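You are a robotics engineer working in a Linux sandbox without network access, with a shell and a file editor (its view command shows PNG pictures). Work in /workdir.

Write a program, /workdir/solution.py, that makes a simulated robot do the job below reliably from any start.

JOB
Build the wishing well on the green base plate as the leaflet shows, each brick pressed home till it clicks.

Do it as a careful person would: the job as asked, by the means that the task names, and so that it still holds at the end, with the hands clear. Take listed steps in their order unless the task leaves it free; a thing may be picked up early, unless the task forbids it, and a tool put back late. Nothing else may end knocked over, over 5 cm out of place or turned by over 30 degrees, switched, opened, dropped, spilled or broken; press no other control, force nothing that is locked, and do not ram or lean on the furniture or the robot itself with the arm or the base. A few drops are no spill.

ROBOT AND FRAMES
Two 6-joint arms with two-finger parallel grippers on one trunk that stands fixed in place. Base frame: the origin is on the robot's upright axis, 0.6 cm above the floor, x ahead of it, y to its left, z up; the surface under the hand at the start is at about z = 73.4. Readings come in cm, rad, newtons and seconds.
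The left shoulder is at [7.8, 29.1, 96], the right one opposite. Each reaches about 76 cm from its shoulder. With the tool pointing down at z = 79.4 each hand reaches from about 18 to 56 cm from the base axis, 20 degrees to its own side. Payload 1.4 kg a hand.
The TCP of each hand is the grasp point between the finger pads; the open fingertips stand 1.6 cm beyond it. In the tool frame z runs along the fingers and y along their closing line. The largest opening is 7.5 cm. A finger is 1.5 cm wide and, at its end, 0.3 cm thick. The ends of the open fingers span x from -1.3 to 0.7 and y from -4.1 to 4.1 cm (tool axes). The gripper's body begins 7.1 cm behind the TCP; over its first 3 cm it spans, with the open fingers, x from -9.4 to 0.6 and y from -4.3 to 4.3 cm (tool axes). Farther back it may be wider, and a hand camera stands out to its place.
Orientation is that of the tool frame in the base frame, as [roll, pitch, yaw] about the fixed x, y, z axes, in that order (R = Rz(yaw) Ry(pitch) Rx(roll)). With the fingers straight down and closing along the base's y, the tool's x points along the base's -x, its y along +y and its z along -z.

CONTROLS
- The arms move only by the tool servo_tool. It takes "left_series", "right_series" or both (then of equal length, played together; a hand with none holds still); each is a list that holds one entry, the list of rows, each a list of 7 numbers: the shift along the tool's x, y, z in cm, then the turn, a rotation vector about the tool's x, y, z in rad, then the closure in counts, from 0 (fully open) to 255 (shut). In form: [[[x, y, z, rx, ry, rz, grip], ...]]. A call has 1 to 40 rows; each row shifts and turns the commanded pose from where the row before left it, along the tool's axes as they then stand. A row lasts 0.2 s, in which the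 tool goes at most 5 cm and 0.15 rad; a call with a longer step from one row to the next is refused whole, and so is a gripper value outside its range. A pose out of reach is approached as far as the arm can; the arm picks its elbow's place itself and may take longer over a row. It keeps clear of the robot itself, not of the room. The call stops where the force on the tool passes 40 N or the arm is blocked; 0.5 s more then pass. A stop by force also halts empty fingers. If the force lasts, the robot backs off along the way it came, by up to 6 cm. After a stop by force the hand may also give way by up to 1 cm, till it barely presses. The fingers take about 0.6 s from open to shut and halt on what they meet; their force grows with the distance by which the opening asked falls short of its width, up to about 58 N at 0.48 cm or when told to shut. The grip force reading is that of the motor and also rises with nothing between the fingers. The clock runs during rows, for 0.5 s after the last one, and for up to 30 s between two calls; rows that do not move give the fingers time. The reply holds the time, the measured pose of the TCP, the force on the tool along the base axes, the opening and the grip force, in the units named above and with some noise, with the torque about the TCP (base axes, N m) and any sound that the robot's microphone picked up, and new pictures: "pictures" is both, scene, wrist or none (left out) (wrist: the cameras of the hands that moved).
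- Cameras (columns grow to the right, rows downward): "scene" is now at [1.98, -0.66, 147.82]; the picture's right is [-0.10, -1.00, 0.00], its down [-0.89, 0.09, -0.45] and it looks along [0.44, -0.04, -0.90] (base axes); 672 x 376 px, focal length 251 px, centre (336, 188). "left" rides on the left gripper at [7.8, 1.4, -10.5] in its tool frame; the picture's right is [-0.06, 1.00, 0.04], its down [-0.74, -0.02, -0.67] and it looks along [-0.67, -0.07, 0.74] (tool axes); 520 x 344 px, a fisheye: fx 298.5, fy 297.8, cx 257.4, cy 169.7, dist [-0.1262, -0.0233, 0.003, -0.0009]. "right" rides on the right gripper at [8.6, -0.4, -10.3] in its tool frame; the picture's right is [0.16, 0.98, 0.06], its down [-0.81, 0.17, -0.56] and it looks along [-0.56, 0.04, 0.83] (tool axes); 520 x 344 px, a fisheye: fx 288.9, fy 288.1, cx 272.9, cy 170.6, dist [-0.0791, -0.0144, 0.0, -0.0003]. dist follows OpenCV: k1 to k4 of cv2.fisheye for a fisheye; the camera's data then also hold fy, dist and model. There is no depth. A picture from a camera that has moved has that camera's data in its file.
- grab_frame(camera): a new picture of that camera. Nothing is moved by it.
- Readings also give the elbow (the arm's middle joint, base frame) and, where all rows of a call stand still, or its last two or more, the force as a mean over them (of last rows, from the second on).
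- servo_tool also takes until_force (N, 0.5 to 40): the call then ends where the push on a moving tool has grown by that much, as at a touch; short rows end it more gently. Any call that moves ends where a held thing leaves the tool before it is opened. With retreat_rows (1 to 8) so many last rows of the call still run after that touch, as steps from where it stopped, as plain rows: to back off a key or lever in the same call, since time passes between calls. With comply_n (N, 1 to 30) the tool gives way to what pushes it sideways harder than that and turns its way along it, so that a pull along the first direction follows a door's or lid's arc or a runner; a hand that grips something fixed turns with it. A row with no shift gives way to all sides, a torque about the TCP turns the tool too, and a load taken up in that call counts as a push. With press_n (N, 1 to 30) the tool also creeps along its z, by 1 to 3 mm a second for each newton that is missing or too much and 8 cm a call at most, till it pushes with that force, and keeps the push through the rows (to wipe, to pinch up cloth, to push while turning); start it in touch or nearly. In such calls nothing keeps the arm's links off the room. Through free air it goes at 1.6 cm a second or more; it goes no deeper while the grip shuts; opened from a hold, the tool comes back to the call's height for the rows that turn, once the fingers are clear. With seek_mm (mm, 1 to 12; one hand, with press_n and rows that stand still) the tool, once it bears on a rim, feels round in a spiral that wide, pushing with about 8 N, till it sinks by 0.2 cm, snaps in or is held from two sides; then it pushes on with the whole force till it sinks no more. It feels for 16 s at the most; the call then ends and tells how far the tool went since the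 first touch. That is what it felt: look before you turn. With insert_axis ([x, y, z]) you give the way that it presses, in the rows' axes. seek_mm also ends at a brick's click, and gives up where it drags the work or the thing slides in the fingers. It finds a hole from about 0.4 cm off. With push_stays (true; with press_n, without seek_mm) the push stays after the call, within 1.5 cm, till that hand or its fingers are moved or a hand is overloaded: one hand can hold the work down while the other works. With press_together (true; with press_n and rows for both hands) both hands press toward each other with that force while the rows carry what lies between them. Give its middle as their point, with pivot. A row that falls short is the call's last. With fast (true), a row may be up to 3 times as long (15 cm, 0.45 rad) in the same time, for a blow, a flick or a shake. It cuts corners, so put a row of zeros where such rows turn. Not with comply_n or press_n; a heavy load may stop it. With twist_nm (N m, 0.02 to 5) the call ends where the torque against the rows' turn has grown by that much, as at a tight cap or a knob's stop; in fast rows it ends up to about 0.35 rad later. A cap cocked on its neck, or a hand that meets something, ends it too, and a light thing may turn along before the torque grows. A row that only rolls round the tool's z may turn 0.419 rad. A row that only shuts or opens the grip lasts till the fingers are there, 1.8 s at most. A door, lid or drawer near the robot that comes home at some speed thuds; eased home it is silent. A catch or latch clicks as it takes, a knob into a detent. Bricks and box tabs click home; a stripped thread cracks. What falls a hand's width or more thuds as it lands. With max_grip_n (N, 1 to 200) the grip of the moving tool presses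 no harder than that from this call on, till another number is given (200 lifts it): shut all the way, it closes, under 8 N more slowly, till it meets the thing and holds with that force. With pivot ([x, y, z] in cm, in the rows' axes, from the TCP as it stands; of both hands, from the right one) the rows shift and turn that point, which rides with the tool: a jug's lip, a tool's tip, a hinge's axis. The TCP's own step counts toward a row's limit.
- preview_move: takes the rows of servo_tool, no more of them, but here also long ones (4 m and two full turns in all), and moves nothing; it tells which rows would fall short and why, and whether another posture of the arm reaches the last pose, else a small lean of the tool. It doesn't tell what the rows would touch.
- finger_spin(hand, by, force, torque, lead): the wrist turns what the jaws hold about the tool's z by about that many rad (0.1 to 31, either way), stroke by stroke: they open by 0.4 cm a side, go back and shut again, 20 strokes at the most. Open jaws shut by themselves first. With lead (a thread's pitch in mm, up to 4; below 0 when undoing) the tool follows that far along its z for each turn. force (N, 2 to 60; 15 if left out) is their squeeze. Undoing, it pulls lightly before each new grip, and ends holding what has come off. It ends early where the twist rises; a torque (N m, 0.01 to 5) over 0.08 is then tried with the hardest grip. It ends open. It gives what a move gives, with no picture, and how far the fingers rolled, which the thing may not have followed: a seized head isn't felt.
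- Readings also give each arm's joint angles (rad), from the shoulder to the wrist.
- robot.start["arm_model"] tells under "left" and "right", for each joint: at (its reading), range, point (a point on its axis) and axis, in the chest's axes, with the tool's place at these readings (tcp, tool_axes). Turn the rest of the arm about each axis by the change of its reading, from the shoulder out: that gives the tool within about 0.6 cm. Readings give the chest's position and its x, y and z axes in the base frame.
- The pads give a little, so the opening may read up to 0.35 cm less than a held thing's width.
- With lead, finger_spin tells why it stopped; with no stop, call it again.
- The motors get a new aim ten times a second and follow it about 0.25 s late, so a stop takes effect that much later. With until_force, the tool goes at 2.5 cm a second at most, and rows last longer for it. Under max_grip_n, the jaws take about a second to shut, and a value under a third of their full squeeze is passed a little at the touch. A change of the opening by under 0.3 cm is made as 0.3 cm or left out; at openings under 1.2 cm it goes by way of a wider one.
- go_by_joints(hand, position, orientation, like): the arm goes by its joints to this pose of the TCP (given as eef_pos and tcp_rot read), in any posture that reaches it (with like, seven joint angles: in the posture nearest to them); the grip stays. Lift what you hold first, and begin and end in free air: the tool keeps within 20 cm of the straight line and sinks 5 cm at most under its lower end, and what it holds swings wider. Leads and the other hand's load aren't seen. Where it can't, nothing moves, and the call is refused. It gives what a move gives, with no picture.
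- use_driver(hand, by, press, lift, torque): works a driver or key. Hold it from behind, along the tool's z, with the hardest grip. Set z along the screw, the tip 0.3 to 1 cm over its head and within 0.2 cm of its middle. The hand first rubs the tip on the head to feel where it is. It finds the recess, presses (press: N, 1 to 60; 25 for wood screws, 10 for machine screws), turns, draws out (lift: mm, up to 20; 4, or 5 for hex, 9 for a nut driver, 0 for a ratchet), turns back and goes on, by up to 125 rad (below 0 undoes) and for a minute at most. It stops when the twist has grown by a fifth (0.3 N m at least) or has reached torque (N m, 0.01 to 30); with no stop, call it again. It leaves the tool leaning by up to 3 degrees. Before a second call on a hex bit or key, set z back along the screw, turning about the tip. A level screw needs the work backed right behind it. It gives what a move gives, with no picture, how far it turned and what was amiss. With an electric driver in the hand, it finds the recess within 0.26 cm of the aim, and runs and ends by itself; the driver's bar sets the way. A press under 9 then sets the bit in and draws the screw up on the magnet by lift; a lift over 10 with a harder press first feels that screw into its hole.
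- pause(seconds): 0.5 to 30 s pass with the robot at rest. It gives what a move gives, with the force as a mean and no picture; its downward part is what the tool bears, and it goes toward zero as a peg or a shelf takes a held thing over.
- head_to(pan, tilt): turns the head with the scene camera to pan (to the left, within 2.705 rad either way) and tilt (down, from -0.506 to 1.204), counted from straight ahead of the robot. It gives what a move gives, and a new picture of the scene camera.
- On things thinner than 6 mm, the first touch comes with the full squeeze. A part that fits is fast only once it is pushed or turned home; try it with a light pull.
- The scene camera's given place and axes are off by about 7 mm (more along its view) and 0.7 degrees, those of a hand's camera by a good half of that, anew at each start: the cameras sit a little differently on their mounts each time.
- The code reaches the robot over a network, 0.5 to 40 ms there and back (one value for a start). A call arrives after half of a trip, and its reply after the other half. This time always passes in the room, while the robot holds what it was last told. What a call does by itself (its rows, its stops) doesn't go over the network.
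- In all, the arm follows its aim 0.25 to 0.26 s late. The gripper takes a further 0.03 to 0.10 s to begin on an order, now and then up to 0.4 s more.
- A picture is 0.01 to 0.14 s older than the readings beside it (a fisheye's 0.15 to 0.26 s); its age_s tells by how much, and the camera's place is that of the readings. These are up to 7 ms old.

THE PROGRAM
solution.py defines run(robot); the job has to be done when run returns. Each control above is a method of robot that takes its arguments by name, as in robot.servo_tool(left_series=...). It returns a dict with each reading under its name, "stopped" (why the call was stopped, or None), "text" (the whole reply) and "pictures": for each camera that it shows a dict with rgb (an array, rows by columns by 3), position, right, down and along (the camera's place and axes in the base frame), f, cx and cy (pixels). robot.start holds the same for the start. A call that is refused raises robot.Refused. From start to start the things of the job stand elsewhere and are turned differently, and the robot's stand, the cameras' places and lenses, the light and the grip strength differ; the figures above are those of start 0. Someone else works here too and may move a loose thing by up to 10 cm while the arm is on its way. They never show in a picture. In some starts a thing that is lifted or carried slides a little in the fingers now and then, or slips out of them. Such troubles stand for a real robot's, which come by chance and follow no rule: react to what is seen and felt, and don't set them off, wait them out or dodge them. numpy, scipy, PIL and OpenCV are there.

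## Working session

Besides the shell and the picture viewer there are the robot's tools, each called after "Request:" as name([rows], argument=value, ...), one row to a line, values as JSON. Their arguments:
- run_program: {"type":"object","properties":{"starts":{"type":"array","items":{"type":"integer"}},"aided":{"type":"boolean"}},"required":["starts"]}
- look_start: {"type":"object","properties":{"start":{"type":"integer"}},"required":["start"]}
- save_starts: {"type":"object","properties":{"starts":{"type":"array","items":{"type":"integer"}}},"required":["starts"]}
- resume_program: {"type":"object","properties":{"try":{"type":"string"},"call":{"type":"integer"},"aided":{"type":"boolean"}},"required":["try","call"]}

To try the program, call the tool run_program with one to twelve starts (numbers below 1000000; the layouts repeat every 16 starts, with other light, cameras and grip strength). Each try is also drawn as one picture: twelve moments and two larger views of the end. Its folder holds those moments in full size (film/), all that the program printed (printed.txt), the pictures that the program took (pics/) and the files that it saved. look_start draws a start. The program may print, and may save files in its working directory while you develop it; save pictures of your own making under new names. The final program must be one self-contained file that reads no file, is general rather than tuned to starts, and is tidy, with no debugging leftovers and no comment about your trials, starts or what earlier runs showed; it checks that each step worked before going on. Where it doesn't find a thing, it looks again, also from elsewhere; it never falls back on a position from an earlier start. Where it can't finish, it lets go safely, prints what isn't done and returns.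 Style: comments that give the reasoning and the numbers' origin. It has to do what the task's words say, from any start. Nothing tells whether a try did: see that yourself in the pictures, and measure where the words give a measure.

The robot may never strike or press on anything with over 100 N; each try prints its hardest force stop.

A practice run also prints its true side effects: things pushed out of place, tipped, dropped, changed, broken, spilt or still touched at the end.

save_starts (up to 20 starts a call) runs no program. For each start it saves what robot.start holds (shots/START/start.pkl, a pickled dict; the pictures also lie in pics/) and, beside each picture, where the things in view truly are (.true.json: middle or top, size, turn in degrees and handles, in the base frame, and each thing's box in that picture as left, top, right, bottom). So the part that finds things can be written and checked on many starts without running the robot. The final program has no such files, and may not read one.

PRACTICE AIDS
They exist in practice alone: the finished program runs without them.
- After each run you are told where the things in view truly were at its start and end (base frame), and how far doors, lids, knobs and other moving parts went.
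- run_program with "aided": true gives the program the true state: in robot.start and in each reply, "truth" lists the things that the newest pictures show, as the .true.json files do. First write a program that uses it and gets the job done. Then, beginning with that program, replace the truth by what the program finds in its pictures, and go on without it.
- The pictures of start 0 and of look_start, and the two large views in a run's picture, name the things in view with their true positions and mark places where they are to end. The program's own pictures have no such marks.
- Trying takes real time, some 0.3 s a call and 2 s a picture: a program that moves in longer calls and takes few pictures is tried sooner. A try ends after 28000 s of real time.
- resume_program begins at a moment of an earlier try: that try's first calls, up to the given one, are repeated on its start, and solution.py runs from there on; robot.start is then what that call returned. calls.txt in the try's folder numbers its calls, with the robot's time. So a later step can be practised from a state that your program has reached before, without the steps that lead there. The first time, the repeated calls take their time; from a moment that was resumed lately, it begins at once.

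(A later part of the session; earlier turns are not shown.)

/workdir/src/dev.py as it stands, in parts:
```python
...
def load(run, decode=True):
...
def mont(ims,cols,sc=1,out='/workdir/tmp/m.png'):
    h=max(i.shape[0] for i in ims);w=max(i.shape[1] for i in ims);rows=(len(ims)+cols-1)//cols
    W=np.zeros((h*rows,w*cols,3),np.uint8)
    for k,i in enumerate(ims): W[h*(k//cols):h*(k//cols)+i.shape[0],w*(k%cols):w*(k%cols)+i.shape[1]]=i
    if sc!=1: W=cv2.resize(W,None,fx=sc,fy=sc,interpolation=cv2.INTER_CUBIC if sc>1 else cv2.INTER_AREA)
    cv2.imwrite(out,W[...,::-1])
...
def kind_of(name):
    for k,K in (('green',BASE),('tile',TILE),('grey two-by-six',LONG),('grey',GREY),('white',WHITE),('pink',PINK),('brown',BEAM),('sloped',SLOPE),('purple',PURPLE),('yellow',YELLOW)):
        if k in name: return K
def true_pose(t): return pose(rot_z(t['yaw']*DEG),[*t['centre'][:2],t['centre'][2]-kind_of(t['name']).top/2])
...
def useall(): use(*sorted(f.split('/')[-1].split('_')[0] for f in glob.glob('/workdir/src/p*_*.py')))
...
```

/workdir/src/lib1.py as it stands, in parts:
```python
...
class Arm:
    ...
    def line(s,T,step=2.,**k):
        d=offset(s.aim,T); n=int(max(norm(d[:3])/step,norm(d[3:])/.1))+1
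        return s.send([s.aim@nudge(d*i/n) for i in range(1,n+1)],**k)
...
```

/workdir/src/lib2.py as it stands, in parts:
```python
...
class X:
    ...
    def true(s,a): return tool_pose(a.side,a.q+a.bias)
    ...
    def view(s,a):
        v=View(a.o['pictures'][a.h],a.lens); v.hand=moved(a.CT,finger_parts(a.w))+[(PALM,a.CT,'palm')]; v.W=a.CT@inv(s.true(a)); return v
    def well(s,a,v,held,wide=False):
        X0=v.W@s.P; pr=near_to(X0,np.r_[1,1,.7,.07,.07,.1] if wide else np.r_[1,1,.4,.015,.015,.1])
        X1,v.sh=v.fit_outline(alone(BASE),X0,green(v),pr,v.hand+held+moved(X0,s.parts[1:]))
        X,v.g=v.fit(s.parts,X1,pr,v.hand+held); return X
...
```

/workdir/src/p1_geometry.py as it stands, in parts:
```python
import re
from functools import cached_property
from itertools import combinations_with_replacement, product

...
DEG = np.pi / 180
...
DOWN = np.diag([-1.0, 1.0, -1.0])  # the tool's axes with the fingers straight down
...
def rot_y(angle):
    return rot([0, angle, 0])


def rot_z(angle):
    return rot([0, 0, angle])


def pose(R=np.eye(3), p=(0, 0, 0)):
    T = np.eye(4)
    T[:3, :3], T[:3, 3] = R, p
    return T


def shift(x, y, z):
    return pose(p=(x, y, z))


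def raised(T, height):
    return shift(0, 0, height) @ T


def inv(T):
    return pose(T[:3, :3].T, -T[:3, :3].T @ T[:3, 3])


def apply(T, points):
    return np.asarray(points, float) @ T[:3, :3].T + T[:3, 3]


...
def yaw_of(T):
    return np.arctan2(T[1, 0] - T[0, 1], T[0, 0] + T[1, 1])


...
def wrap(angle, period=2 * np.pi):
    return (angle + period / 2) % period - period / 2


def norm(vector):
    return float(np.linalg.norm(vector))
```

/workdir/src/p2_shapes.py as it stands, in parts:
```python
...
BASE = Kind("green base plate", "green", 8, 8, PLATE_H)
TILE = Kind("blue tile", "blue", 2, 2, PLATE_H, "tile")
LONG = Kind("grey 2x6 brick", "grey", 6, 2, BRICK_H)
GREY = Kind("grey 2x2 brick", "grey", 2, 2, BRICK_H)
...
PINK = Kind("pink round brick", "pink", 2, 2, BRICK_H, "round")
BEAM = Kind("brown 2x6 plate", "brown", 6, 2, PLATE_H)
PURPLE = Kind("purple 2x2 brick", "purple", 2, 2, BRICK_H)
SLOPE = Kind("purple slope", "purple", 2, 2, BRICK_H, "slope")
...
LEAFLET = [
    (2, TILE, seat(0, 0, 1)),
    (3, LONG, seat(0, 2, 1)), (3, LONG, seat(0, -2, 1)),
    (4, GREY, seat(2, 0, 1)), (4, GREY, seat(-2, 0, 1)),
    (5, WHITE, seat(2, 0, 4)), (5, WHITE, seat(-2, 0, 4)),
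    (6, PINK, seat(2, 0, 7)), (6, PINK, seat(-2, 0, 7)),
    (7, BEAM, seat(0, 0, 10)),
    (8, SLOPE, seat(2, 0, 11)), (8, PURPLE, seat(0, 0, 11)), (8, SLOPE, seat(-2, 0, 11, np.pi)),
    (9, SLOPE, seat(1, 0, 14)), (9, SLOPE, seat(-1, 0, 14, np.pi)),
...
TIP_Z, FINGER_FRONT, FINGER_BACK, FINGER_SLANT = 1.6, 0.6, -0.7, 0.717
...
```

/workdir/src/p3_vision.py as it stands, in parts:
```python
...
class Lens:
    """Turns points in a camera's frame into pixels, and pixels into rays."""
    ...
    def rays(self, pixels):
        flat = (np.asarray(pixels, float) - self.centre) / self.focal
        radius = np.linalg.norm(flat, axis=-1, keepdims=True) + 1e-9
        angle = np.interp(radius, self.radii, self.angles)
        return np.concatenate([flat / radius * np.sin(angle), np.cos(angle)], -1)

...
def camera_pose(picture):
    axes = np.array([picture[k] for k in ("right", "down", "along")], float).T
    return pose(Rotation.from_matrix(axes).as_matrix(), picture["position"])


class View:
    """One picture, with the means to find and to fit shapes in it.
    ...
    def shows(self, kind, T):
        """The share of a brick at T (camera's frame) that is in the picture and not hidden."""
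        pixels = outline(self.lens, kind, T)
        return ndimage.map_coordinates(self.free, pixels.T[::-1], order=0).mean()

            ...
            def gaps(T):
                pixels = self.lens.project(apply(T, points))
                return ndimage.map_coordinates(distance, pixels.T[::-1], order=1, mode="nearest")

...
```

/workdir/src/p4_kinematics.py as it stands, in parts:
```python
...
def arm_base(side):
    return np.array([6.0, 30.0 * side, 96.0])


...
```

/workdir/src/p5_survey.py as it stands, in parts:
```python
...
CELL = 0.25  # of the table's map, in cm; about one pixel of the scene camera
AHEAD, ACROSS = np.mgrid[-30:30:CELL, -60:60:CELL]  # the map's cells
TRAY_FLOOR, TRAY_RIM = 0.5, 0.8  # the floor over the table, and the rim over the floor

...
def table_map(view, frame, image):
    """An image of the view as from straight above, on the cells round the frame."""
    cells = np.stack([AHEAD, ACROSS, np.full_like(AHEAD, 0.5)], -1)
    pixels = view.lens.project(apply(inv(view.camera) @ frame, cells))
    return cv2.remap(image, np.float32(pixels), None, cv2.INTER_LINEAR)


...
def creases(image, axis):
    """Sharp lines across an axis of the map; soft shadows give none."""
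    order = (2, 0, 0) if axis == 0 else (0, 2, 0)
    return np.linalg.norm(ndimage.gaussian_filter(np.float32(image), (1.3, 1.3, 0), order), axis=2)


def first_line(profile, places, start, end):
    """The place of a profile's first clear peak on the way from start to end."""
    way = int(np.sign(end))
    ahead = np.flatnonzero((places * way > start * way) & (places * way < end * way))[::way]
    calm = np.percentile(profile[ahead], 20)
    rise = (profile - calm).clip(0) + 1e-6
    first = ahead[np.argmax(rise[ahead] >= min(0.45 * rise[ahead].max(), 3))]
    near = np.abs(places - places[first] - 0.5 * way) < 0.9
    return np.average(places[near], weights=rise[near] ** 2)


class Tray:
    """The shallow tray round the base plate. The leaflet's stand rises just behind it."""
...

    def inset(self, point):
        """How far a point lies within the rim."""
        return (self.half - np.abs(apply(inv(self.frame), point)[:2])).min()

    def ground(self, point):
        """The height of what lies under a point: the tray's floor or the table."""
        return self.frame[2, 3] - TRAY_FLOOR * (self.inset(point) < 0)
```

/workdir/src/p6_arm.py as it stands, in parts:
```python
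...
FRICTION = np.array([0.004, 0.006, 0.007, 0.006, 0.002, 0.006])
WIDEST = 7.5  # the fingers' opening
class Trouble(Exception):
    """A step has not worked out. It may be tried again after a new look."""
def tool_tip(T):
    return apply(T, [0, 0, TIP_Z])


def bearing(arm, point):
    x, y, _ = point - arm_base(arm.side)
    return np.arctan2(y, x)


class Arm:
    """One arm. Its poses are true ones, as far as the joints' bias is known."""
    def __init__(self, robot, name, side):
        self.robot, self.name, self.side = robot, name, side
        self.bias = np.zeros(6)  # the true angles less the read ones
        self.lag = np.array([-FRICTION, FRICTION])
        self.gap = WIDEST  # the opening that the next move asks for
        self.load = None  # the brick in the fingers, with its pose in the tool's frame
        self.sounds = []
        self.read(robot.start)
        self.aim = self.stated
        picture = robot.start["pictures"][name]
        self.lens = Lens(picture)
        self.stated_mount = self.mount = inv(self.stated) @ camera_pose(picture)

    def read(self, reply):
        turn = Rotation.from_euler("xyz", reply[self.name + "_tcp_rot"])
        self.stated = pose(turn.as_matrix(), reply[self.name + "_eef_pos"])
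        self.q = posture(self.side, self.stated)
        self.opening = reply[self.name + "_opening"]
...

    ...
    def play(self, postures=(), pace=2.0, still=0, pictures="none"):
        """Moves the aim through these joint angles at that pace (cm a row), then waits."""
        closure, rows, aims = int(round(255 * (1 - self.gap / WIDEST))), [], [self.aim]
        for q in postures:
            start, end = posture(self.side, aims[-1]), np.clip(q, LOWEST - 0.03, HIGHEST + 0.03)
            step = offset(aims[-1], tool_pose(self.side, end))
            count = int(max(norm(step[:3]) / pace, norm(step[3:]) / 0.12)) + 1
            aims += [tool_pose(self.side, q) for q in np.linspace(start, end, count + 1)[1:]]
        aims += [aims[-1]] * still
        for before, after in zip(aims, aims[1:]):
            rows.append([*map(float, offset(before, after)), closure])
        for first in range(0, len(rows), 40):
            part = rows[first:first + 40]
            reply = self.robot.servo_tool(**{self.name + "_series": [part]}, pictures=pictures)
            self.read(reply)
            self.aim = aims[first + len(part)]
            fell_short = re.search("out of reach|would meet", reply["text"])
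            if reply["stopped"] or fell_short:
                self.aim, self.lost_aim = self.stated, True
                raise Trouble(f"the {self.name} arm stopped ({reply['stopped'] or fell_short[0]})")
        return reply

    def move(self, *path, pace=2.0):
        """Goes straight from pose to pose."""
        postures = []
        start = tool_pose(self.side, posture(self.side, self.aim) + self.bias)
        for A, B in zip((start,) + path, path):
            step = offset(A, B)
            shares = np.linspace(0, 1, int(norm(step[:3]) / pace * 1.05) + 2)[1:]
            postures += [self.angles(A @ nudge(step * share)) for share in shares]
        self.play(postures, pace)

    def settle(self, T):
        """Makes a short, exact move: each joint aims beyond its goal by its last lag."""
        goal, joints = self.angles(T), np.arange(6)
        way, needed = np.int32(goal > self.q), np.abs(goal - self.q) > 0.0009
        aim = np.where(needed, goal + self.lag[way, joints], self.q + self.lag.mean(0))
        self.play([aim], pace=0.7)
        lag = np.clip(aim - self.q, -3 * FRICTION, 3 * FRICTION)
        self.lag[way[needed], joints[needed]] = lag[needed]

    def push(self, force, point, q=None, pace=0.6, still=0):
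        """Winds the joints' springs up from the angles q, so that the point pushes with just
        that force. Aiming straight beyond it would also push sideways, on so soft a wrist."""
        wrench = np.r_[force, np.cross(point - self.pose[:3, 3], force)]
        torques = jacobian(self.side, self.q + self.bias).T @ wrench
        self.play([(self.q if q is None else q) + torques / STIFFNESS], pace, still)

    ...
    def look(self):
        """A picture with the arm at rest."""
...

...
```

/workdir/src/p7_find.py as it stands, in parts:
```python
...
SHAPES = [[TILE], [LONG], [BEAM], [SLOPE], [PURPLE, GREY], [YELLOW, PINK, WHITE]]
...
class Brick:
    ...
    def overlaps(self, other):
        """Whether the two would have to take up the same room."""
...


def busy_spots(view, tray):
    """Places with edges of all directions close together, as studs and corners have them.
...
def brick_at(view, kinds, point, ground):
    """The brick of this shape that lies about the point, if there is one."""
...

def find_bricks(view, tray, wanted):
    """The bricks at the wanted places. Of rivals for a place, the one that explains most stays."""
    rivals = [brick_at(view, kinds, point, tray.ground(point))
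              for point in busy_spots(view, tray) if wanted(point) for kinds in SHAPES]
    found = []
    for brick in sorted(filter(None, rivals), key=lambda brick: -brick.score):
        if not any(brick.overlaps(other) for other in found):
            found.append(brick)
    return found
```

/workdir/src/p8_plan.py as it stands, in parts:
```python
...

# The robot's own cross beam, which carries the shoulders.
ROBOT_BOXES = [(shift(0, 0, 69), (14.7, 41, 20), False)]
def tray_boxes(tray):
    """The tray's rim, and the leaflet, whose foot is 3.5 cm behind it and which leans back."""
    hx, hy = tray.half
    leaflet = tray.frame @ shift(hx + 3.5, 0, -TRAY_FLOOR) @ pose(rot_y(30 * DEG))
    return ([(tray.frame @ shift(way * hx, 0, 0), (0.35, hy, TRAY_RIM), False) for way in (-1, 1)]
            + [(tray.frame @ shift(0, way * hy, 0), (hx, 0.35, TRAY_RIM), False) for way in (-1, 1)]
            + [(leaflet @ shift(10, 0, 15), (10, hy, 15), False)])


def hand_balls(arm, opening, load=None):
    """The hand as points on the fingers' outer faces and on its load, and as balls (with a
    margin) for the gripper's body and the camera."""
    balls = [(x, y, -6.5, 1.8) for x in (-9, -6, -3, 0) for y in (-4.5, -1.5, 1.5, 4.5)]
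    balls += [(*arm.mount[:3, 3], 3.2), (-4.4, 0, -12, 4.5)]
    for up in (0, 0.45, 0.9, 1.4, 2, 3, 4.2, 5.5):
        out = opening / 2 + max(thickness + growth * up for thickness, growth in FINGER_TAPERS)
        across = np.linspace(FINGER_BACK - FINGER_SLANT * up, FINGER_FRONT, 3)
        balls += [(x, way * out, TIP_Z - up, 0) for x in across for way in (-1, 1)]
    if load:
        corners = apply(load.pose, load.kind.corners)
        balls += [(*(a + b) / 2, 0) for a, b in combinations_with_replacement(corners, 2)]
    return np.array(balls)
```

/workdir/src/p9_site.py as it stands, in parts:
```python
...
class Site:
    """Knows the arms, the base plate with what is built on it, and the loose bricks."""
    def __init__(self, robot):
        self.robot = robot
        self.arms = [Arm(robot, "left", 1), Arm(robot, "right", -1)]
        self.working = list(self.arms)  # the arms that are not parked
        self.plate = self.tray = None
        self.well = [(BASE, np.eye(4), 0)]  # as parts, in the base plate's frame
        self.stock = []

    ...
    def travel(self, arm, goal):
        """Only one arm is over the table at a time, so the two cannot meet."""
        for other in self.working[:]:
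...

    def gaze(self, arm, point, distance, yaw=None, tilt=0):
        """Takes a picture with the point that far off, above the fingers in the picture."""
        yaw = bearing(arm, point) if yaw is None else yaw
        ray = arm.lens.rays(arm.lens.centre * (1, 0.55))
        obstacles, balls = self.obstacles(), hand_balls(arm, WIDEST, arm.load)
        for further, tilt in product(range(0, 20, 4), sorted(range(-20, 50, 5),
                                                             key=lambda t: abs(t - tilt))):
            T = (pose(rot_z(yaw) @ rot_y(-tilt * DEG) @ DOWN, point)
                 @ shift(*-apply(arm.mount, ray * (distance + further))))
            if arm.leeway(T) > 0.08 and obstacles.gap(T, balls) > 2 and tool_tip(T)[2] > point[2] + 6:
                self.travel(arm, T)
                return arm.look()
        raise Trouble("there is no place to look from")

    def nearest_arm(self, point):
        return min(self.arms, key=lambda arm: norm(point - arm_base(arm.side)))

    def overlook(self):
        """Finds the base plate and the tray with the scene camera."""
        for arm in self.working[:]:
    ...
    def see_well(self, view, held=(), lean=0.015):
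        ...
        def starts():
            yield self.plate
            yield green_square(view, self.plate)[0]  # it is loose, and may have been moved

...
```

```bash
cd /workdir && python - <<'E'
p='/workdir/src/p9_site.py'; s=open(p).read()
a=s.index('    def gaze'); b=s.index('    def nearest_arm')
s=s[:a]+'''    def gaze(self, arm, point, distance, yaw=None, tilt=0):
        """Takes a picture with the point that far off and above the fingers in the picture,
        or from the nearest such pose that the arm can take."""
        ahead = bearing(arm, point)
        roll = 0 if yaw is None else wrap(yaw - ahead)
        obstacles, balls = self.obstacles(), hand_balls(arm, WIDEST, arm.load)
        choices = product(range(-20, 50, 5), (0, 4, 8, 13, 20), (1, 0.7, 0.4, 0), (0, -0.4, 0.4))
        for lean, further, share, aside in sorted(choices, key=lambda c: (
                abs(c[0] - tilt) / 15) ** 2 + (c[1] / 5) ** 2 + 5 * (1 - c[2]) + 2 * abs(c[3])):
            ray = arm.lens.rays(arm.lens.centre * (1 + aside, 0.55))
            T = (pose(rot_z(ahead + roll * share) @ rot_y(-lean * DEG) @ DOWN, point)
                 @ shift(*-apply(arm.mount, ray * (distance + further))))
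            if (arm.leeway(T) > 0.1 and tool_tip(T)[2] > point[2] + 6
                    and obstacles.gap(T, balls) > 2):
                self.travel(arm, T)
                return arm.look()
        raise Trouble("there is no place to look from")

'''+s[b:]
s=s.replace('''            yield self.plate
''','''            yield pose(rot_z(yaw_of(self.plate)), self.plate[:3, 3])
''')
s+='''    def scan(self, view, around=None):
        """Brings the list of loose bricks up to date with a picture, or its part round a point."""
        def wanted(point):
            ray = point - view.camera[:3, 3]
            return (norm(ray) < 40 and self.tray.inset(point) > -20
                    and apply(inv(self.tray.frame), point)[0] < self.tray.half[0] + 2
                    and np.abs(apply(inv(self.plate), point)[:2]).max() > 7
                    and (-ray[2] > 0.5 * norm(ray) if around is None else norm(point - around) < 9))

        found = find_bricks(view, self.tray, wanted, [brick.middle for brick in self.stock])
        for old in self.stock[:]:
            T = inv(view.camera) @ old.pose
            rivals = [new for new in found if new.overlaps(old)]
            plain = wanted(old.middle) and norm(T[:3, 3]) < 27 and view.shows(old.kind, T) > 0.9
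            if plain or any(new.kind is old.kind or new.score > old.score for new in rivals):
                self.stock.remove(old)
            else:
                found = [new for new in found if new not in rivals]
        self.stock += found
        return found

    def sweep(self, places, distance, enough):
        """Looks at places (ahead and across in the tray's frame) with the nearer hand."""
        for place in places:
            if enough():
                return
            point = apply(self.tray.frame, [*place, 0])
            arm = self.nearest_arm(point)
            arm.gap = WIDEST
            self.scan(self.gaze(arm, point, distance, yaw_of(self.tray.frame), -10))
            log(" sweep", np.round(place), len(self.stock))


'''
open(p,'w').write(s)
p='/workdir/src/p7_find.py'; s=open(p).read()
a=s.index('def find_bricks')
s=s[:a]+'''def find_bricks(view, tray, wanted, known):
    """The bricks at the wanted places. Of rivals for a place, the one that explains most stays."""
    spots = list(busy_spots(view, tray))
    spots += [point for point in known if all(norm((point - spot)[:2]) > 1.5 for spot in spots)]
    rivals = [brick_at(view, kinds, point, tray.ground(point))
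              for point in filter(wanted, spots) for kinds in SHAPES]
    found = []
    for brick in sorted(filter(None, rivals), key=lambda brick: -brick.score):
        if not any(brick.overlaps(other) for other in found):
            found.append(brick)
    return found


'''
open(p,'w').write(s)
p='/workdir/src/p6_arm.py'; s=open(p).read()
a=s.index('    def settle'); b=s.index('    def push')
s=s[:a]+'''    def settle(self, T, free=True):
        """Makes a short, exact move: each joint aims beyond its goal by its last lag in free air."""
        goal, joints = self.angles(T), np.arange(6)
        way, needed = np.int32(goal > self.q), np.abs(goal - self.q) > 0.0009
        aim = np.where(needed, goal + self.lag[way, joints], self.q + self.lag.mean(0))
        self.play([aim], pace=0.9)
        if free:
            lag = np.clip(aim - self.q, -3 * FRICTION, 3 * FRICTION)
            self.lag[way[needed], joints[needed]] = lag[needed]

    def sink(self, T):
        """Lowers the tool to T in steps that press with a few newtons at the most.

        Returns whether something bore it on the way."""
        for _ in range(12):
            left = max(self.pose[2, 3] - T[2, 3] - 0.7, 0)
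            self.settle(raised(T, left), free=False)
            if self.pose[2, 3] - T[2, 3] > left + 0.35:
                return True
            if left == 0:
                break
        return False

'''+s[b:]
s=s.replace('''                self.aim, self.lost_aim = self.stated, True
''','''                self.aim = self.stated
                self.adrift = "now the measured" not in reply["text"]
''')
s=s.replace('''    def move(self''','''    def regain_aim(self):
        """Rows count from the last aim, which a broken-off call leaves unknown: this sets it."""
        if self.adrift:
            self.aim = raised(self.stated, 0.5)
            angles = Rotation.from_matrix(self.aim[:3, :3]).as_euler("xyz")
            with suppress(self.robot.Refused):
                self.read(self.robot.go_by_joints(hand=self.name, position=self.aim[:3, 3].tolist(),
                                                  orientation=angles.tolist()))
                self.adrift = False

    def move(self''')
s=s.replace("        self.aim = self.stated\n        picture","        self.aim, self.adrift = self.stated, False\n        picture")
open(p,'w').write(s)
p='/workdir/src/p1_geometry.py'; s=open(p).read()
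s=s.replace("from functools","from contextlib import suppress\nfrom functools").replace("import re\n","import re\nfrom collections import namedtuple\n")
open(p,'w').write(s)
E
cat > src/pa_choose.py <<'E'
# --------------------------------------------------------------------------------------
# Which hand takes a brick, how, and by which way it gets to its seat
# --------------------------------------------------------------------------------------

# How high the fingertips hold a brick over its underside: the grey ones so that the fingers
# clear the tile, the flat ones as high as still gives a hold.
HOLD = {TILE: 0.27, BEAM: 0.15, SLOPE: 0.35, LONG: 0.95, GREY: 0.95}
USUAL_HOLD, LOW_HOLD = 0.7, 0.12
LOOSE = 4.2  # the opening that lets go of a brick: half a centimetre a side
RELAY_COST = 4.0  # of setting a brick down on the way, against the costs of awkward poses

# T is the tool's pose in the brick's frame. With a skew, the fingers come that much askew and
# turn the brick as they close, which gains reach.
Grasp = namedtuple("Grasp", "arm T tilt skew")
# The grasp, and either the seat on the base plate or a pose in the tray to set the brick down at.
Move = namedtuple("Move", "cost brick grasp seat spot")
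NO_MOVE = Move(np.inf, None, None, None, None)


def tip_corners(T):
    return apply(T, [[FINGER_FRONT, 0, TIP_Z], [FINGER_BACK, 0, TIP_Z]])


def grasp_pose(kind, yaw, tilt, hold):
    """The pads' middle comes over the brick's middle (a slope's lies toward its high end)."""
    T = (pose(rot_z(yaw) @ rot_y(-tilt * DEG) @ DOWN, (-0.4 * (kind is SLOPE), 0, 0))
         @ shift(0.2, 0, 0.5 - TIP_Z))
    return raised(T, hold - tip_corners(T)[:, 2].min())


def grasps(arms, kind, to_seat):
    """The ways to hold an upright brick. For a relay it may be held less well than to seat it."""
    count = 16 if kind.form == "round" else 2 if kind.period > 2 else 4
    tilts, skews, hold = range(-10, 30, 5), [0], HOLD.get(kind, USUAL_HOLD)
    if not to_seat:  # beyond these tilts the gripper's body or the camera meets the table
        tilts, hold = (-25, -10, 0, 10, 20, 25, 30, 35, 40), LOW_HOLD
        skews = [0] if kind.form == "round" else [0, -12, 12, -24, 24]
        count = 4 if kind is SLOPE else count
    return [Grasp(arm, grasp_pose(kind, turn * 2 * np.pi / count, tilt, hold), tilt, skew)
            for arm, turn, tilt, skew in product(arms, range(count), tilts, skews)]


def approach(brick, grasp):
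    """The tool's pose for taking the brick."""
    return brick.pose @ pose(rot_z(grasp.skew * DEG)) @ grasp.T


class Planner:
    """Rates poses of the hands; a cost of 1 is a slight awkwardness."""

    def __init__(self, site):
        self.site = site
        self.balls = {arm: hand_balls(arm, LOOSE) for arm in site.arms}
        self.failures = []  # the tool's poses at grasps that came to nothing

    def cost(self, arm, T, obstacles, bound=np.inf):
        leeway = min(arm.leeway(T), arm.leeway(raised(T, 4)))
        if leeway < 0:
            return np.inf
        *_, lean, roll = arm.angles(T)
        cost = (max(0.4 - leeway, 0) / 0.22) ** 2 + lean ** 2 + 0.15 * roll ** 2
        if cost >= bound:
            return np.inf
        gap = obstacles.gap(T, self.balls[arm])
        return np.inf if gap < -0.25 else cost + (max(0.7 - gap, 0) / 0.35) ** 2

    def pick_cost(self, brick, grasp, obstacles, bound=np.inf):
        T = approach(brick, grasp)
        ideal = 10 if brick.kind.height > 1 else 0  # at 10 degrees a push puts no load on the wrist
        cost = ((grasp.tilt - ideal) / 16) ** 2 + (grasp.skew / 10) ** 2
        cost += sum(3 for other in self.failures if np.abs(other - T).max(0) @ [2, 2, 2, 0.2] < 2)
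        return np.inf if cost >= bound else cost + self.cost(grasp.arm, T, obstacles, bound - cost)

    def endings(self, kind, seats):
        """(cost, grasp, seat) for each grasp with which a seat can be filled, the best first."""
        obstacles, found = self.site.obstacles(), []
        seats = [seat @ pose(rot_z(turn)) for seat in seats for turn in np.arange(0, 6.2, kind.period)]
        for grasp in grasps(self.site.arms, kind, True):
            costs = [self.cost(grasp.arm, self.site.plate @ seat @ grasp.T, obstacles) for seat in seats]
            if min(costs) < np.inf:
                found.append((min(costs), grasp, seats[np.argmin(costs)]))
        return sorted(found, key=lambda entry: entry[0])

    def direct(self, brick, endings, obstacles, bound=np.inf):
        """The best way straight to a seat, if it costs less than the bound."""
        move = NO_MOVE
        for cost, grasp, seat in endings:
            if cost < bound:
                cost += self.pick_cost(brick, grasp, obstacles, bound - cost)
            if cost < bound:
                move, bound = Move(cost, brick, grasp, seat, None), cost
        return move

    def free_spots(self, kind, obstacles):
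        """Places in the tray with room for the brick, however it is turned."""
        tray, ball = self.site.tray, np.array([[0, 0, 0.5, norm(kind.half)]])
        spots = [tray.frame @ shift(x, y, 0)
                 for x, y in product(*(np.arange(3 - half, half - 2, 3) for half in tray.half))]
        return [T[:3, 3] for T in spots if obstacles.gap(T, ball) > 1.3]

    def set_downs(self, kind, arm, T, obstacles):
        """(cost, the brick's pose) for setting down a brick that is held with the tool at T."""
        for spot, roll in product(self.free_spots(kind, obstacles), (0, -0.6, 0.6, -1.3, 1.3)):
            B = pose(rot_z(bearing(arm, spot) + roll - yaw_of(T[:3, :3] @ DOWN)), spot)
            cost = self.cost(arm, B @ T, obstacles)
            if cost < np.inf:
                yield cost, B

    def relay(self, brick, endings, obstacles, bound):
        """The best way by a free spot, from which a hand can take the brick to its seat."""
        picks = sorted(((self.pick_cost(brick, grasp, obstacles, bound - RELAY_COST), grasp)
                        for grasp in grasps(self.site.arms, brick.kind, False)),
                       key=lambda entry: entry[0])
        move = NO_MOVE
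        for first, grasp in picks[:2]:
            if first == np.inf:
                break
            for second, B in self.set_downs(brick.kind, grasp.arm, grasp.T, obstacles):
                cost = RELAY_COST + first + second + norm(B[:3, 3] - brick.middle) / 40
                onward = self.direct(Brick(brick.kind, B), endings, obstacles, bound - cost).cost
                # If the seat is out of reach from all spots, it goes to where both hands get at it.
                cost += min(onward, 30 + abs(B[1, 3]) / 5)
                if cost < bound:
                    move, bound = Move(cost, brick, grasp, None, B), cost
        return move

    def choose(self, bricks, seats):
        """The best next move for any of these bricks of one kind."""
        endings, move = self.endings(bricks[0].kind, seats), NO_MOVE
        for way, brick in product((self.direct, self.relay), bricks):
            if way == self.direct or move.cost > RELAY_COST + endings[0][0] + 1:
                move = min(move, way(brick, endings, self.site.obstacles(brick), move.cost),
                           key=lambda move: move.cost)
        return move

    def face_plate(self):
        """The bare plate has no front. This chooses the one that suits the arms better."""
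        site, totals = self.site, []
        plates = [site.plate, site.plate @ pose(rot_z(np.pi / 2))]
        for site.plate in plates:
            totals.append(0)
            for _, kind, seat in LEAFLET:
                if kind in (LONG, GREY, BEAM, SLOPE):
                    endings = self.endings(kind, [seat])
                    costs = [min((cost + ((grasp.tilt - 10) / 16) ** 2 for cost, grasp, _ in endings
                                  if grasp.arm is arm), default=100) for arm in site.arms]
                    totals[-1] += min(costs) + min(max(costs), min(costs) + RELAY_COST)
                site.well.append((kind, seat, len(site.well)))
            del site.well[1:]
        site.plate = plates[np.argmin(totals)]
        log("facing", np.round(totals))


E
python - <<'E'
p='/workdir/src/p2_shapes.py'; s=open(p).read()
s=s.replace("(8, SLOPE, seat(2, 0, 11)), (8, PURPLE, seat(0, 0, 11)),","(8, PURPLE, seat(0, 0, 11)), (8, SLOPE, seat(2, 0, 11)),")
open(p,'w').write(s)
E
cat > tmp/plan.py <<'E'
exec(open('src/dev.py').read()); useall()
import json
class R: pass
log=lambda *a:print(*a,end=' ')
for s in map(int,sys.argv[1:]):
    t0=time.time()
    r=R(); r.start=pickle.load(open(f'shots/{s}/start.pkl','rb')); T=json.load(open(f'shots/{s}/pics/000_scene.true.json'))['things']
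    site=Site(r); site.plate=true_pose([t for t in T if 'green' in t['name']][0]); p=r.start['pictures']['scene']
    site.stock=[Brick(kind_of(t['name']),true_pose(t)) for t in T if kind_of(t['name']) not in(None,BASE)]
    runs=[x for x in glob.glob('runs/0[01]*/log.pkl') if int(x.split('start')[1].split('/')[0])%16==s and x[5:8] in('007','009','010','012','013')]
    if runs:
        p=[o for n,c,k,o in load(runs[0][:-8]) if c=='head_to'][0]['pictures']['scene']; site.tray=Tray(View(p,Lens(p),camera_pose(p)),site.plate)
    else:
        P=np.concatenate([apply(b.pose,b.kind.corners) for b in site.stock if abs(b.pose[2,3]-site.plate[2,3])<.25]+[apply(site.plate,BASE.corners)])
        tr=site.tray=Tray.__new__(Tray); tr.frame=shift(*((P.max(0)+P.min(0))/2)[:2],site.plate[2,3]); tr.half=np.ptp(P,axis=0)[:2]/2+1.2
    pl=Planner(site); print(s,end=': '); pl.face_plate(); todo=list(LEAFLET)
    while todo:
        step,K,_=todo[0]; same=[e for e in todo if e[:2]==(step,K)]; bs=[b for b in site.stock if b.kind is K]; e=same[0]; txt=K.name.split()[0][:2]+':'
        for k in range(4 if bs else 0):
            try: m=pl.choose(bs,[e[2] for e in same])
            except IndexError: txt+='NOSEAT'; break
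            if m.brick is None: txt+='NONE'; site.stock.remove(bs[0]); break
            txt+='%s%d%s'%(m.grasp.arm.name[0].upper(),m.grasp.tilt,'s%d'%m.grasp.skew if m.grasp.skew else '')
            if m.seat is not None: txt+='(%.0f)'%m.cost; site.stock.remove(m.brick); e=min(same,key=lambda e:norm(e[2][:3,3]-m.seat[:3,3])); break
            m.brick.pose=m.spot; txt+='>'
        todo=[x for x in todo if x is not e]; site.well.append((K,e[2],len(site.well))); print(txt,end=' ')
    print('%.0fs'%(time.time()-t0))
E
export OMP_NUM_THREADS=1 OPENBLAS_NUM_THREADS=1; (python tmp/plan.py 0 1 2 3 4 5 6 7 > tmp/o1 2>&1 &  python tmp/plan.py 8 9 10 11 12 13 14 15 > tmp/o2 2>&1; wait); cat tmp/o1 tmp/o2
```

```text
0: facing [20. 33.] bl:R0(6) gr:L15(2) gr:R10(4) gr:R10(1) gr:R15(1) wh:R10(0) wh:R10(0) pi:R10(0) pi:R20(1) br:R0(0) pu:L20(1) pu:L15(0) pu:R5(1) pu:L25(1) pu:L20(4) ye: 1s
1: facing [48. 49.] bl:R5(6) gr:R10(1) gr:L20>R15(2) gr:R10(1) gr:R10(2) wh:R20(1) wh:R25(4) pi:R20(1) pi:L35>R10(0) br:R5(1) pu:L10>R10(0) pu:R10(0) pu:R25(4) pu:L10>R10(0) pu:L10>R15(0) ye: 2s
2: facing [46. 44.] bl:R15(7) gr:R10(1) gr:L25(6) gr:R10(2) gr:R10(2) wh:R10(0) wh:L25(1) pi:R25(1) pi:L25(1) br:R0(0) pu:R15(0) pu:R10(0) pu:R10(0) pu:R20(1) pu:L10>R10(0) ye: 1s
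3: facing [41. 37.] bl:R0(6) gr:R10(2) gr:R20(2) gr:R10(1) gr:R10(1) wh:R10(0) wh:L10>R10(0) pi:R10(0) pi:R25(2) br:R0(0) pu:R10(0) pu:R10(0) pu:R10(0) pu:L25(5) pu:L10>R10(0) ye: 2s
4: facing [74. 55.] bl:R30>R10(6) gr:R30s-12>R20(2) gr:NONE gr:R10(2) gr:R25(5) wh:L10>R15(1) wh:L10>R20(1) pi:R20(0) pi:L10>R15(0) br:R10s12>R10(0) pu:R30s-12>R15(0) pu:R20(0) pu:R20(2) pu:L30>R15(0) pu:R35>R15(2) ye: 4s
5: facing [51. 47.] bl:R0(6) gr:R10(2) gr:L35s24>L25>L25>L25> gr:R10(2) gr:R30>R10(2) wh:R20(1) wh:L10>R15(1) pi:R10(0) pi:L20>R15(0) br:R5(2) pu:R15(0) pu:R10(0) pu:R15(0) pu:R25(1) pu:L10>R10(0) ye: 2s
6: facing [20. 28.] bl:R20(7) gr:L15(1) gr:R10(2) gr:R10(1) gr:R20(2) wh:R10(0) wh:L10(0) pi:R10(0) pi:L25(1) br:R5(7) pu:L20(0) pu:R10(0) pu:L25(1) pu:L20(1) pu:L25(1) ye: 2s
7: facing [47. 52.] bl:R5(6) gr:R10(1) gr:L10>L10>L10>L10> gr:R10(2) gr:L10>R20(2) wh:R10(0) wh:R15(1) pi:R10(0) pi:L25>R10(0) br:R5(0) pu:L0s12>R15(0) pu:R10(0) pu:L20>R10(0) pu:L10>R10(0) pu:L40s-12>R10(0) ye: 4s
8: facing [12. 13.] bl:R5(6) gr:R10(1) gr:L10(1) gr:L10(1) gr:L10(1) wh:L10(0) wh:L10(0) pi:L10(0) pi:R15(0) br:L5(0) pu:L5(5) pu:R15(2) pu:L-10(4) pu:R10>L10(0) pu:R15(5) ye: 2s
9: facing [28. 36.] bl:R5(6) gr:R10(2) gr:L25(3) gr:R10(1) gr:L20(2) wh:L15(0) wh:L25(3) pi:R10(0) pi:R15(0) br:R-10(5) pu:R10(0) pu:R10(0) pu:R15(1) pu:L25(1) pu:L10>R10(0) ye: 2s
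10: facing [20. 19.] bl:R10(6) gr:L10(1) gr:R10(1) gr:L10(2) gr:L15(2) wh:L10(0) wh:L15(0) pi:R10(0) pi:L20(0) br:L15(2) pu:L10(0) pu:L10(0) pu:R25(2) pu:L10(0) pu:R20(3) ye: 1s
11: facing [12. 14.] bl:R5(6) gr:R10(1) gr:L10(1) gr:L10(2) gr:L25(3) wh:L10(0) wh:L10(0) pi:L10(0) pi:R15(1) br:R10(0) pu:L10(0) pu:R15(0) pu:R10(1) pu:L5(4) pu:L0>L10(0) ye: 2s
12: facing [17. 14.] bl:R0(6) gr:R10(2) gr:L10(2) gr:L10(2) gr:L15(2) wh:R10(0) wh:R25(2) pi:R10(0) pi:R15(0) br:R0(0) pu:L10(0) pu:L15(0) pu:L10(0) pu:R10(0) pu:R10(1) ye: 1s
13: facing [49. 47.] bl:R0(6) gr:R10(3) gr:L10>R10(1) gr:R15(2) gr:R15(2) wh:R10(0) wh:L25(2) pi:R10(0) pi:R20(0) br:R0(0) pu:R10(0) pu:R10(0) pu:R10(5) pu:L10>R10(0) pu:L10>R10(0) ye: 1s
14: facing [50. 48.] bl:R30>R5(6) gr:L20>R25(2) gr:R35s12>R10(1) gr:R10(1) gr:R40>R10(1) wh:R15(0) wh:L20>R10(0) pi:NONE pi:NONE br:R5(1) pu:L10>R20(0) pu:R10(0) pu:R10>R15(0) pu:R25(3) pu:L10>R20(0) ye: 3s
15: facing [12. 12.] bl:R5(6) gr:L10(1) gr:R10(2) gr:R10(1) gr:L10(3) wh:L10(0) wh:L10(0) pi:L10(0) pi:L10(0) br:R5(0) pu:L10(0) pu:L10(0) pu:R5(1) pu:L-10(5) pu:R20>R10(0) ye: 1s
```

```bash
cd /workdir && cat > tmp/a.py <<'E'
exec(open('src/dev.py').read()); useall()
import json
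class R: pass
ims=[]
for s in (14,4,5,7,1,0):
    r=R(); r.start=pickle.load(open(f'shots/{s}/start.pkl','rb')); T=json.load(open(f'shots/{s}/pics/000_scene.true.json'))['things']
    site=Site(r); site.plate=true_pose([t for t in T if 'green' in t['name']][0])
    site.stock=[Brick(kind_of(t['name']),true_pose(t)) for t in T if kind_of(t['name']) not in(None,BASE)]
    runs=[x for x in glob.glob('runs/013*/log.pkl') if int(x.split('start')[1].split('/')[0])%16==s]
    p=[o for n,c,k,o in load(runs[0][:-8]) if c=='head_to'][0]['pictures']['scene']; v=View(p,Lens(p),camera_pose(p)); tr=site.tray=Tray(v,site.plate)
    im=table_map(v,tr.frame,v.rgb); px=lambda a,c:(int((c+60)*4),int((a+30)*4)); cv2.rectangle(im,px(*-tr.half),px(*tr.half),(255,0,0)); ims.append(im[::-1,::-1])
    print(s,tr.frame[:3,3],tr.half)
    if s!=14: continue
    pl=Planner(site)
    for b in site.stock:
        if b.kind is not PINK: continue
        ob=site.obstacles(b)
        for arm in site.arms:
            for tilt in (35,40,45,50):
                Tt=pose(p=b.pose[:3,3])@grasp_pose(PINK,bearing(arm,b.middle),tilt,.12)
                if arm.leeway(Tt)>-.1: g=ob.gaps(Tt,pl.balls[arm]); print(b.middle,arm.name,tilt,arm.leeway(Tt),arm.leeway(raised(Tt,4)),g.min(),g.argmin(),(Tt@arm.mount)[2,3]-b.pose[2,3])
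mont(ims,3)
E
export OMP_NUM_THREADS=1 OPENBLAS_NUM_THREADS=1; python tmp/a.py
```

```text
14 [ 56.07 -19.68  73.77] [13.05 37.32]
[67.8  -7.6  74.69] right 40 0.20720598444745278 0.15753820192674586 0.09992990206614039 7 4.399929902066134
[67.8  -7.6  74.69] right 45 0.4982894165907775 0.48312890808549735 -1.0927005933905996 7 3.207299406609394
[67.8  -7.6  74.69] right 50 0.6823960602149002 0.6811374559638023 -2.3088273014939737 7 1.9911726985060199
[68.5   8.   74.69] left 40 0.06439042209559662 -0.03426789633633641 -0.3108579696525071 13 4.905150078129864
[68.5   8.   74.69] left 45 0.43106558052079913 0.41434235264225283 -1.4165964053156865 13 3.6847044826438378
[68.5   8.   74.69] left 50 0.6306072870181854 0.6292844647106589 -2.3020442394325733 12 2.4371293336174915
4 [ 58.49 -14.74  73.97] [13.13 37.69]
5 [ 53.1  -15.22  73.77] [13.4  37.64]
7 [50.3  -6.78 74.77] [13.02 45.77]
1 [ 47.83 -13.86  75.07] [12.82 37.35]
0 [ 41.69 -10.22  73.87] [13.24 37.19]
```

View /workdir/tmp/m.png

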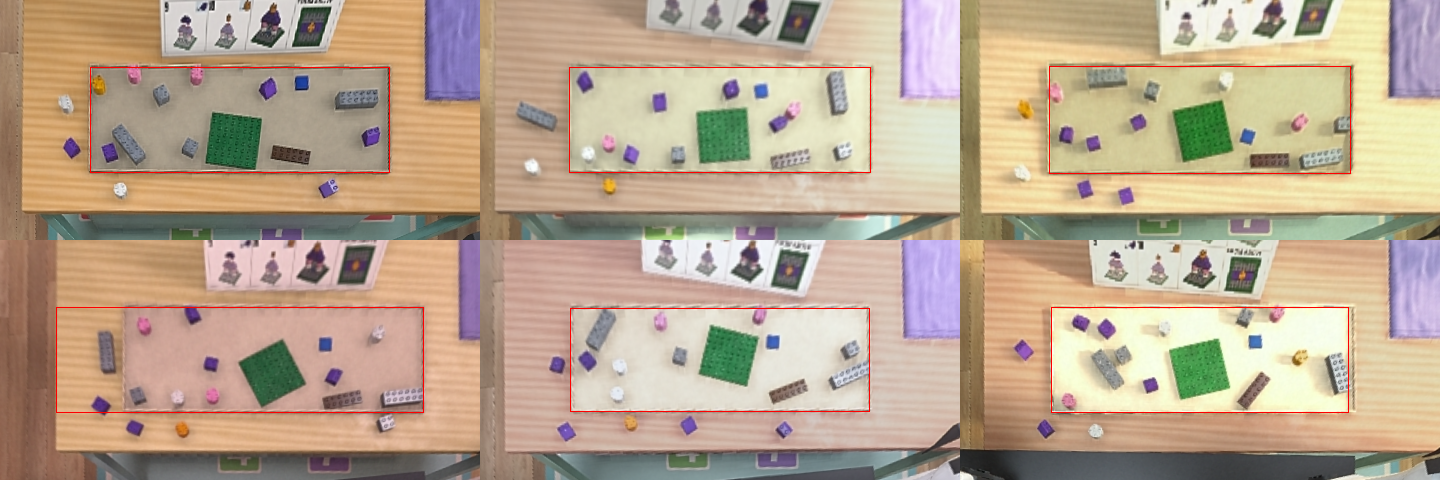

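```bash
cd /workdir && python - <<'E'
p='/workdir/src/p5_survey.py'; s=open(p).read()
a=s.index('def first_line'); b=s.index('    def inset')
s=s[:a]+'''def line_pair(profile, places, apart):
    """The two peaks of a profile, one to each side of the base plate, about that far apart."""
    rise = (profile - ndimage.percentile_filter(profile, 30, 41)).clip(0)
    rise = np.sqrt(ndimage.gaussian_filter1d(rise, 1.5))
    fits = np.abs((places - places[:, None]) / apart - 1) < 0.08
    pairs = np.outer(rise * (places < -5), rise * (places > 5)) * fits
    return places[list(np.unravel_index(pairs.argmax(), pairs.shape))]


class Tray:
    """The shallow tray round the base plate. The leaflet's stand rises just behind it."""

    def __init__(self, view, plate):
        middle, ahead = np.abs(ACROSS[0]) < 28, AHEAD[:, 0]

        def profile(angle):
            image = table_map(view, pose(rot_z(angle), plate[:3, 3]), view.rgb)
            return np.percentile(creases(image[:, middle], 0), 35, axis=1)

        angle, behind = 0.0, np.abs(ahead - 14) < 8
        for step, count in ((1.5, 14), (0.3, 3)):  # the far rim is sharpest at the right angle
            angle = max(angle + np.arange(-count, count + 1) * step * DEG,
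                        key=lambda angle: (profile(angle)[behind] ** 2).sum())
        frame, lines = pose(rot_z(angle), plate[:3, 3]), profile(angle)
        near, far = line_pair(lines, ahead, TRAY_SIZE[0])
        inside = table_map(view, frame, view.rgb)[(ahead > near + 1) & (ahead < far - 1)]
        right, left = line_pair(np.percentile(creases(inside, 1), 25, axis=0), ACROSS[0],
                                TRAY_SIZE[1])
        self.frame = frame @ shift((near + far) / 2, (right + left) / 2, 0)
        self.half = np.array([far - near, left - right]) / 2
        # The strip of table in front of the tray ends at the next sharp line.
        before = (ahead < near - 3) & (ahead > near - 13)
        self.strip = near - ahead[before & (lines > 0.5 * lines[before].max())].max()

'''+s[b:]
s=s.replace("TRAY_FLOOR, TRAY_RIM","TRAY_SIZE = (26, 75)  # roughly, as measured in pictures\nTRAY_FLOOR, TRAY_RIM",1).replace("np.mgrid[-30:30:CELL","np.mgrid[-34:30:CELL")
open(p,'w').write(s)

p='/workdir/src/p8_plan.py'; s=open(p).read()
s=s.replace('''    if load:
        corners = apply(load.pose, load.kind.corners)
        balls += [(*(a + b) / 2, 0) for a, b in combinations_with_replacement(corners, 2)]
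    return np.array(balls)
''','''    return np.concatenate([balls, brick_balls(load.kind, load.pose)]) if load else np.array(balls)
''')
s=s.replace('''# The robot's own cross''','''def brick_balls(kind, T=np.eye(4)):
    """Points all round a brick."""
    (hx, hy), count = kind.half, 7 if kind.half[0] > 2 else 3
    points = list(product(np.linspace(-hx, hx, count), (-hy, 0, hy), (0, kind.height)))
    return np.c_[apply(T, points), np.zeros(len(points))]


# The robot's own cross''').replace("is 3.5 cm behind","is 3 cm behind").replace("hx + 3.5","hx + 3")
open(p,'w').write(s)
p='/workdir/src/p1_geometry.py'; s=open(p).read()
s=s.replace("combinations_with_replacement, ","")
open(p,'w').write(s)

p='/workdir/src/pa_choose.py'; s=open(p).read()
a=s.index('    def free_spots'); b=s.index('    def face_plate')
s=s[:a]+'''    def set_downs(self, kind, arm, T, obstacles):
        """(cost, the brick's pose) for free places to set down a brick, held with the tool at T."""
        tray, balls = self.site.tray, brick_balls(kind)
        (hx, hy), to_tray = tray.half, inv(tray.frame)
        for x, y in product(np.arange(3.5 - hx - tray.strip, hx - 3, 2), np.arange(4 - hy, hy - 3, 3)):
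            spot = apply(tray.frame, [x, y, 0])
            spot[2] = tray.ground(spot)
            if norm(spot - arm_base(arm.side)) > 65 or obstacles.gap(pose(p=spot), np.zeros((1, 4))) < 3:
                continue
            for roll in np.linspace(-1.6, 1.6, 9):
                B = pose(rot_z(bearing(arm, spot) + roll - yaw_of(T[:3, :3] @ DOWN)), spot)
                cost = self.cost(arm, B @ T, obstacles)
                if cost < np.inf:
                    to_edge = apply(to_tray @ B, kind.corners)[:, 0].min() + hx + tray.strip
                    room = min(obstacles.gap(B, balls), to_edge - 0.5)
                    if room > 1:
                        yield cost + 3 * max(2.2 - room, 0) ** 2, B

    def picks(self, brick, obstacles, bound=np.inf):
        """(cost, grasp) for the ways to take a brick up at all, the best first."""
        found = [(self.pick_cost(brick, grasp, obstacles, bound), grasp)
                 for grasp in grasps(self.site.arms, brick.kind, False)]
        return sorted((entry for entry in found if entry[0] < bound), key=lambda entry: entry[0])

    def relay(self, brick, endings, obstacles, bound):
        """The best way by a free spot, from which a hand can take the brick to its seat."""
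        move = NO_MOVE
        for first, grasp in self.picks(brick, obstacles, bound - RELAY_COST)[:2]:
            ways = [(RELAY_COST + first + second + norm(B[:3, 3] - brick.middle) / 40, B)
                    for second, B in self.set_downs(brick.kind, grasp.arm, grasp.T, obstacles)]
            for cost, B in sorted(ways, key=lambda entry: entry[0]):
                onward = self.direct(Brick(brick.kind, B), endings, obstacles, bound - cost).cost
                # If no spot leads straight on, the brick goes to where both hands get at it.
                cost += min(onward, 30 + abs(B[1, 3]) / 5)
                if cost < bound:
                    move, bound = Move(cost, brick, grasp, None, B), cost
        return move

    def choose(self, bricks, seats):
        """The best next move for any of these bricks of one kind."""
        endings, move = self.endings(bricks[0].kind, seats), NO_MOVE
        if not endings:
            raise Trouble("no hand gets at the seat")
        for way, brick in product((self.direct, self.relay), bricks):
            if way == self.direct or move.cost > RELAY_COST + endings[0][0] + 1:
                move = min(move, way(brick, endings, self.site.obstacles(brick), move.cost),
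                           key=lambda move: move.cost)
        return move

    def rake(self, brick):
        """For a brick too far off or too hemmed in to be grasped: the arm, the tool's pose with
        the fingertips on top of it, and the way to draw it. Turned sideways and reaching out,
        the hand gets about 8 cm farther than in a grasp."""
        obstacles, balls = self.site.obstacles(brick), brick_balls(brick.kind, brick.pose)
        top = np.r_[brick.middle[:2], balls[:, 2].max()]
        touches = [(np.inf, None, None)]
        for arm, roll, pitch in product(self.site.arms, (0, -1, 1, -1.6, 1.6), range(0, 55, 5)):
            R = rot_z(bearing(arm, top)) @ rot_y(-pitch * DEG) @ rot_z(roll) @ DOWN
            T = pose(R, top) @ shift(0, 0, -TIP_Z)
            touches.append((self.cost(arm, T, obstacles) + (pitch / 25) ** 2, arm, T))
        ways = [(np.inf, None)]
        cost, arm, T = min(touches, key=lambda entry: entry[0])
        for heading in np.arange(12) * 30 * DEG if arm else ():
            for length in range(2, 13, 2):
                way = rot_z(heading) @ [length, 0, 0]
                crowd = max(0.8 - obstacles.gap(shift(*way), balls), 0)
                if crowd > 1 or self.site.tray.inset(top + way) < min(self.site.tray.inset(top), -5):
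                    break
                picks = self.picks(Brick(brick.kind, shift(*way) @ brick.pose), obstacles, 8)
                onward = picks[0][0] if picks else norm(top + way - arm_base(arm.side)) / 2
                ways.append((onward + length / 4 + 2 * crowd, way))
        way = min(ways, key=lambda entry: entry[0])[1]
        if way is None:
            raise Trouble(f"no hand gets at the {brick.kind.name}")
        return arm, T, way

'''+s[b:]
s=s.replace("(-25, -10, 0, 10, 20, 25, 30, 35, 40)","(-25, -10, 0, 10, 20, 25, 30)")
s=s.replace("def grasps(arms","@cache\ndef grasps(arms")
open(p,'w').write(s)
p='/workdir/src/p9_site.py'; s=open(p).read()
s=s.replace('self.arms = [Arm(robot, "left", 1), Arm(robot, "right", -1)]','self.arms = Arm(robot, "left", 1), Arm(robot, "right", -1)')
open(p,'w').write(s)
p='/workdir/tmp/plan.py'; s=open(p).read()
s=s.replace("if m.brick is None: txt+='NONE'; site.stock.remove(bs[0]); break","""if m.brick is None:
                try: a,Tt,way=pl.rake(bs[0])
                except Trouble: txt+='NONE'; site.stock.remove(bs[0]); break
                bs[0].pose=shift(*way)@bs[0].pose; txt+='RAKE%s%.0f%s>'%(a.name[0],np.degrees(np.arccos(-Tt[2,2])),way[:2].round()); continue""")
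open(p,'w').write(s)
E
sed -i 's/from functools import cached_property/from functools import cache, cached_property/' src/p1_geometry.py; python --version
export OMP_NUM_THREADS=1 OPENBLAS_NUM_THREADS=1; (python tmp/plan.py 1 4 5 > tmp/o1 2>&1 &  python tmp/plan.py 7 14 > tmp/o2 2>&1; wait); cat tmp/o1 tmp/o2
python - <<'E'
exec(open('/workdir/src/dev.py').read()); useall()
for run in sorted(glob.glob('runs/007*')+glob.glob('runs/01[23]*'))+['runs/010_start3']:
    o=[o for n,c,k,o in load(run,False) if c=='head_to'][0]; p=o['pictures']['scene']; p['rgb']=cv2.imdecode(p['rgb'],1)
    t=Tray(View(p,Lens(p),camera_pose(p)),true_pose([t for t in o['truth'] if 'green' in t['name']][0])); print(t.half*2,t.strip,end='; ')
E
```

```text
Python 3.13.15
1: facing [48. 49.] bl:R5(6) gr:R10(1) gr:L20>R10(1) gr:R10(1) gr:R10(2) wh:R20(1) wh:R25(4) pi:R20(1) pi:R30>R10(0) br:R5(1) pu:L10>R10(0) pu:R10(0) pu:R25(4) pu:L10>R10(0) pu:L10>R15(0) ye: 4s
4: facing [74. 55.] bl:R30>R10(6) gr:L10>R10(1) gr:R30s-12>R15(1) gr:R10(2) gr:R25(5) wh:L10>R15(1) wh:L10>R20(1) pi:R20(0) pi:L10>R15(0) br:R0s12>R10(1) pu:R30s-12>R15(0) pu:R20(0) pu:R20(2) pu:L30>R15(0) pu:L30s-24>R15(0) ye: 6s
5: facing [51. 47.] bl:R0(6) gr:R10(3) gr:RAKEl20[-7.  4.]>L20>R10(1) gr:R10(2) gr:R30>R10(2) wh:R20(1) wh:L10>R10(0) pi:R10(0) pi:L20>R15(0) br:R5(4) pu:R15(0) pu:R10(0) pu:R15(0) pu:R25(1) pu:L10>R10(0) ye: 4s
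7: facing [47. 52.] bl:R5(6) gr:R10(1) gr:L10>R20(2) gr:R10(2) gr:L10>R10(2) wh:R10(0) wh:R15(1) pi:R10(0) pi:L25>R10(0) br:R5(0) pu:L10>R10(0) pu:R10(0) pu:L20>R10(0) pu:L10>R10(0) pu:RAKEl30[-7.  4.]>L20>R10(0) ye: 7s
14: facing [50. 48.] bl:R30>R5(6) gr:L10>R10(1) gr:R30s24>R10(1) gr:R10(1) gr:RAKEl30[-7. -4.]>R25(3) wh:R15(0) wh:L20>R10(0) pi:RAKEr35[-8.  0.]>R25(1) pi:RAKEl35[-7.  4.]>L25>R15(0) br:R5(1) pu:L10>R15(0) pu:R10(0) pu:R10>R15(0) pu:R25(3) pu:L10>R15(0) ye: 8s
[26.25 74.75] 3.25; [27.25 76.75] 9.5; [26.   73.75] 9.0; [26.75 75.  ] 9.25; [26.75 75.75] 9.25; [26.5  75.75] 9.25; [26.   74.75] 9.25; [26.5  75.75] 9.25; [27.25 75.75] 9.0; [26.   74.75] 9.25; [26.   74.25] 9.25; [26.25 74.75] 9.25; [26.75 75.5 ] 3.25; 
```

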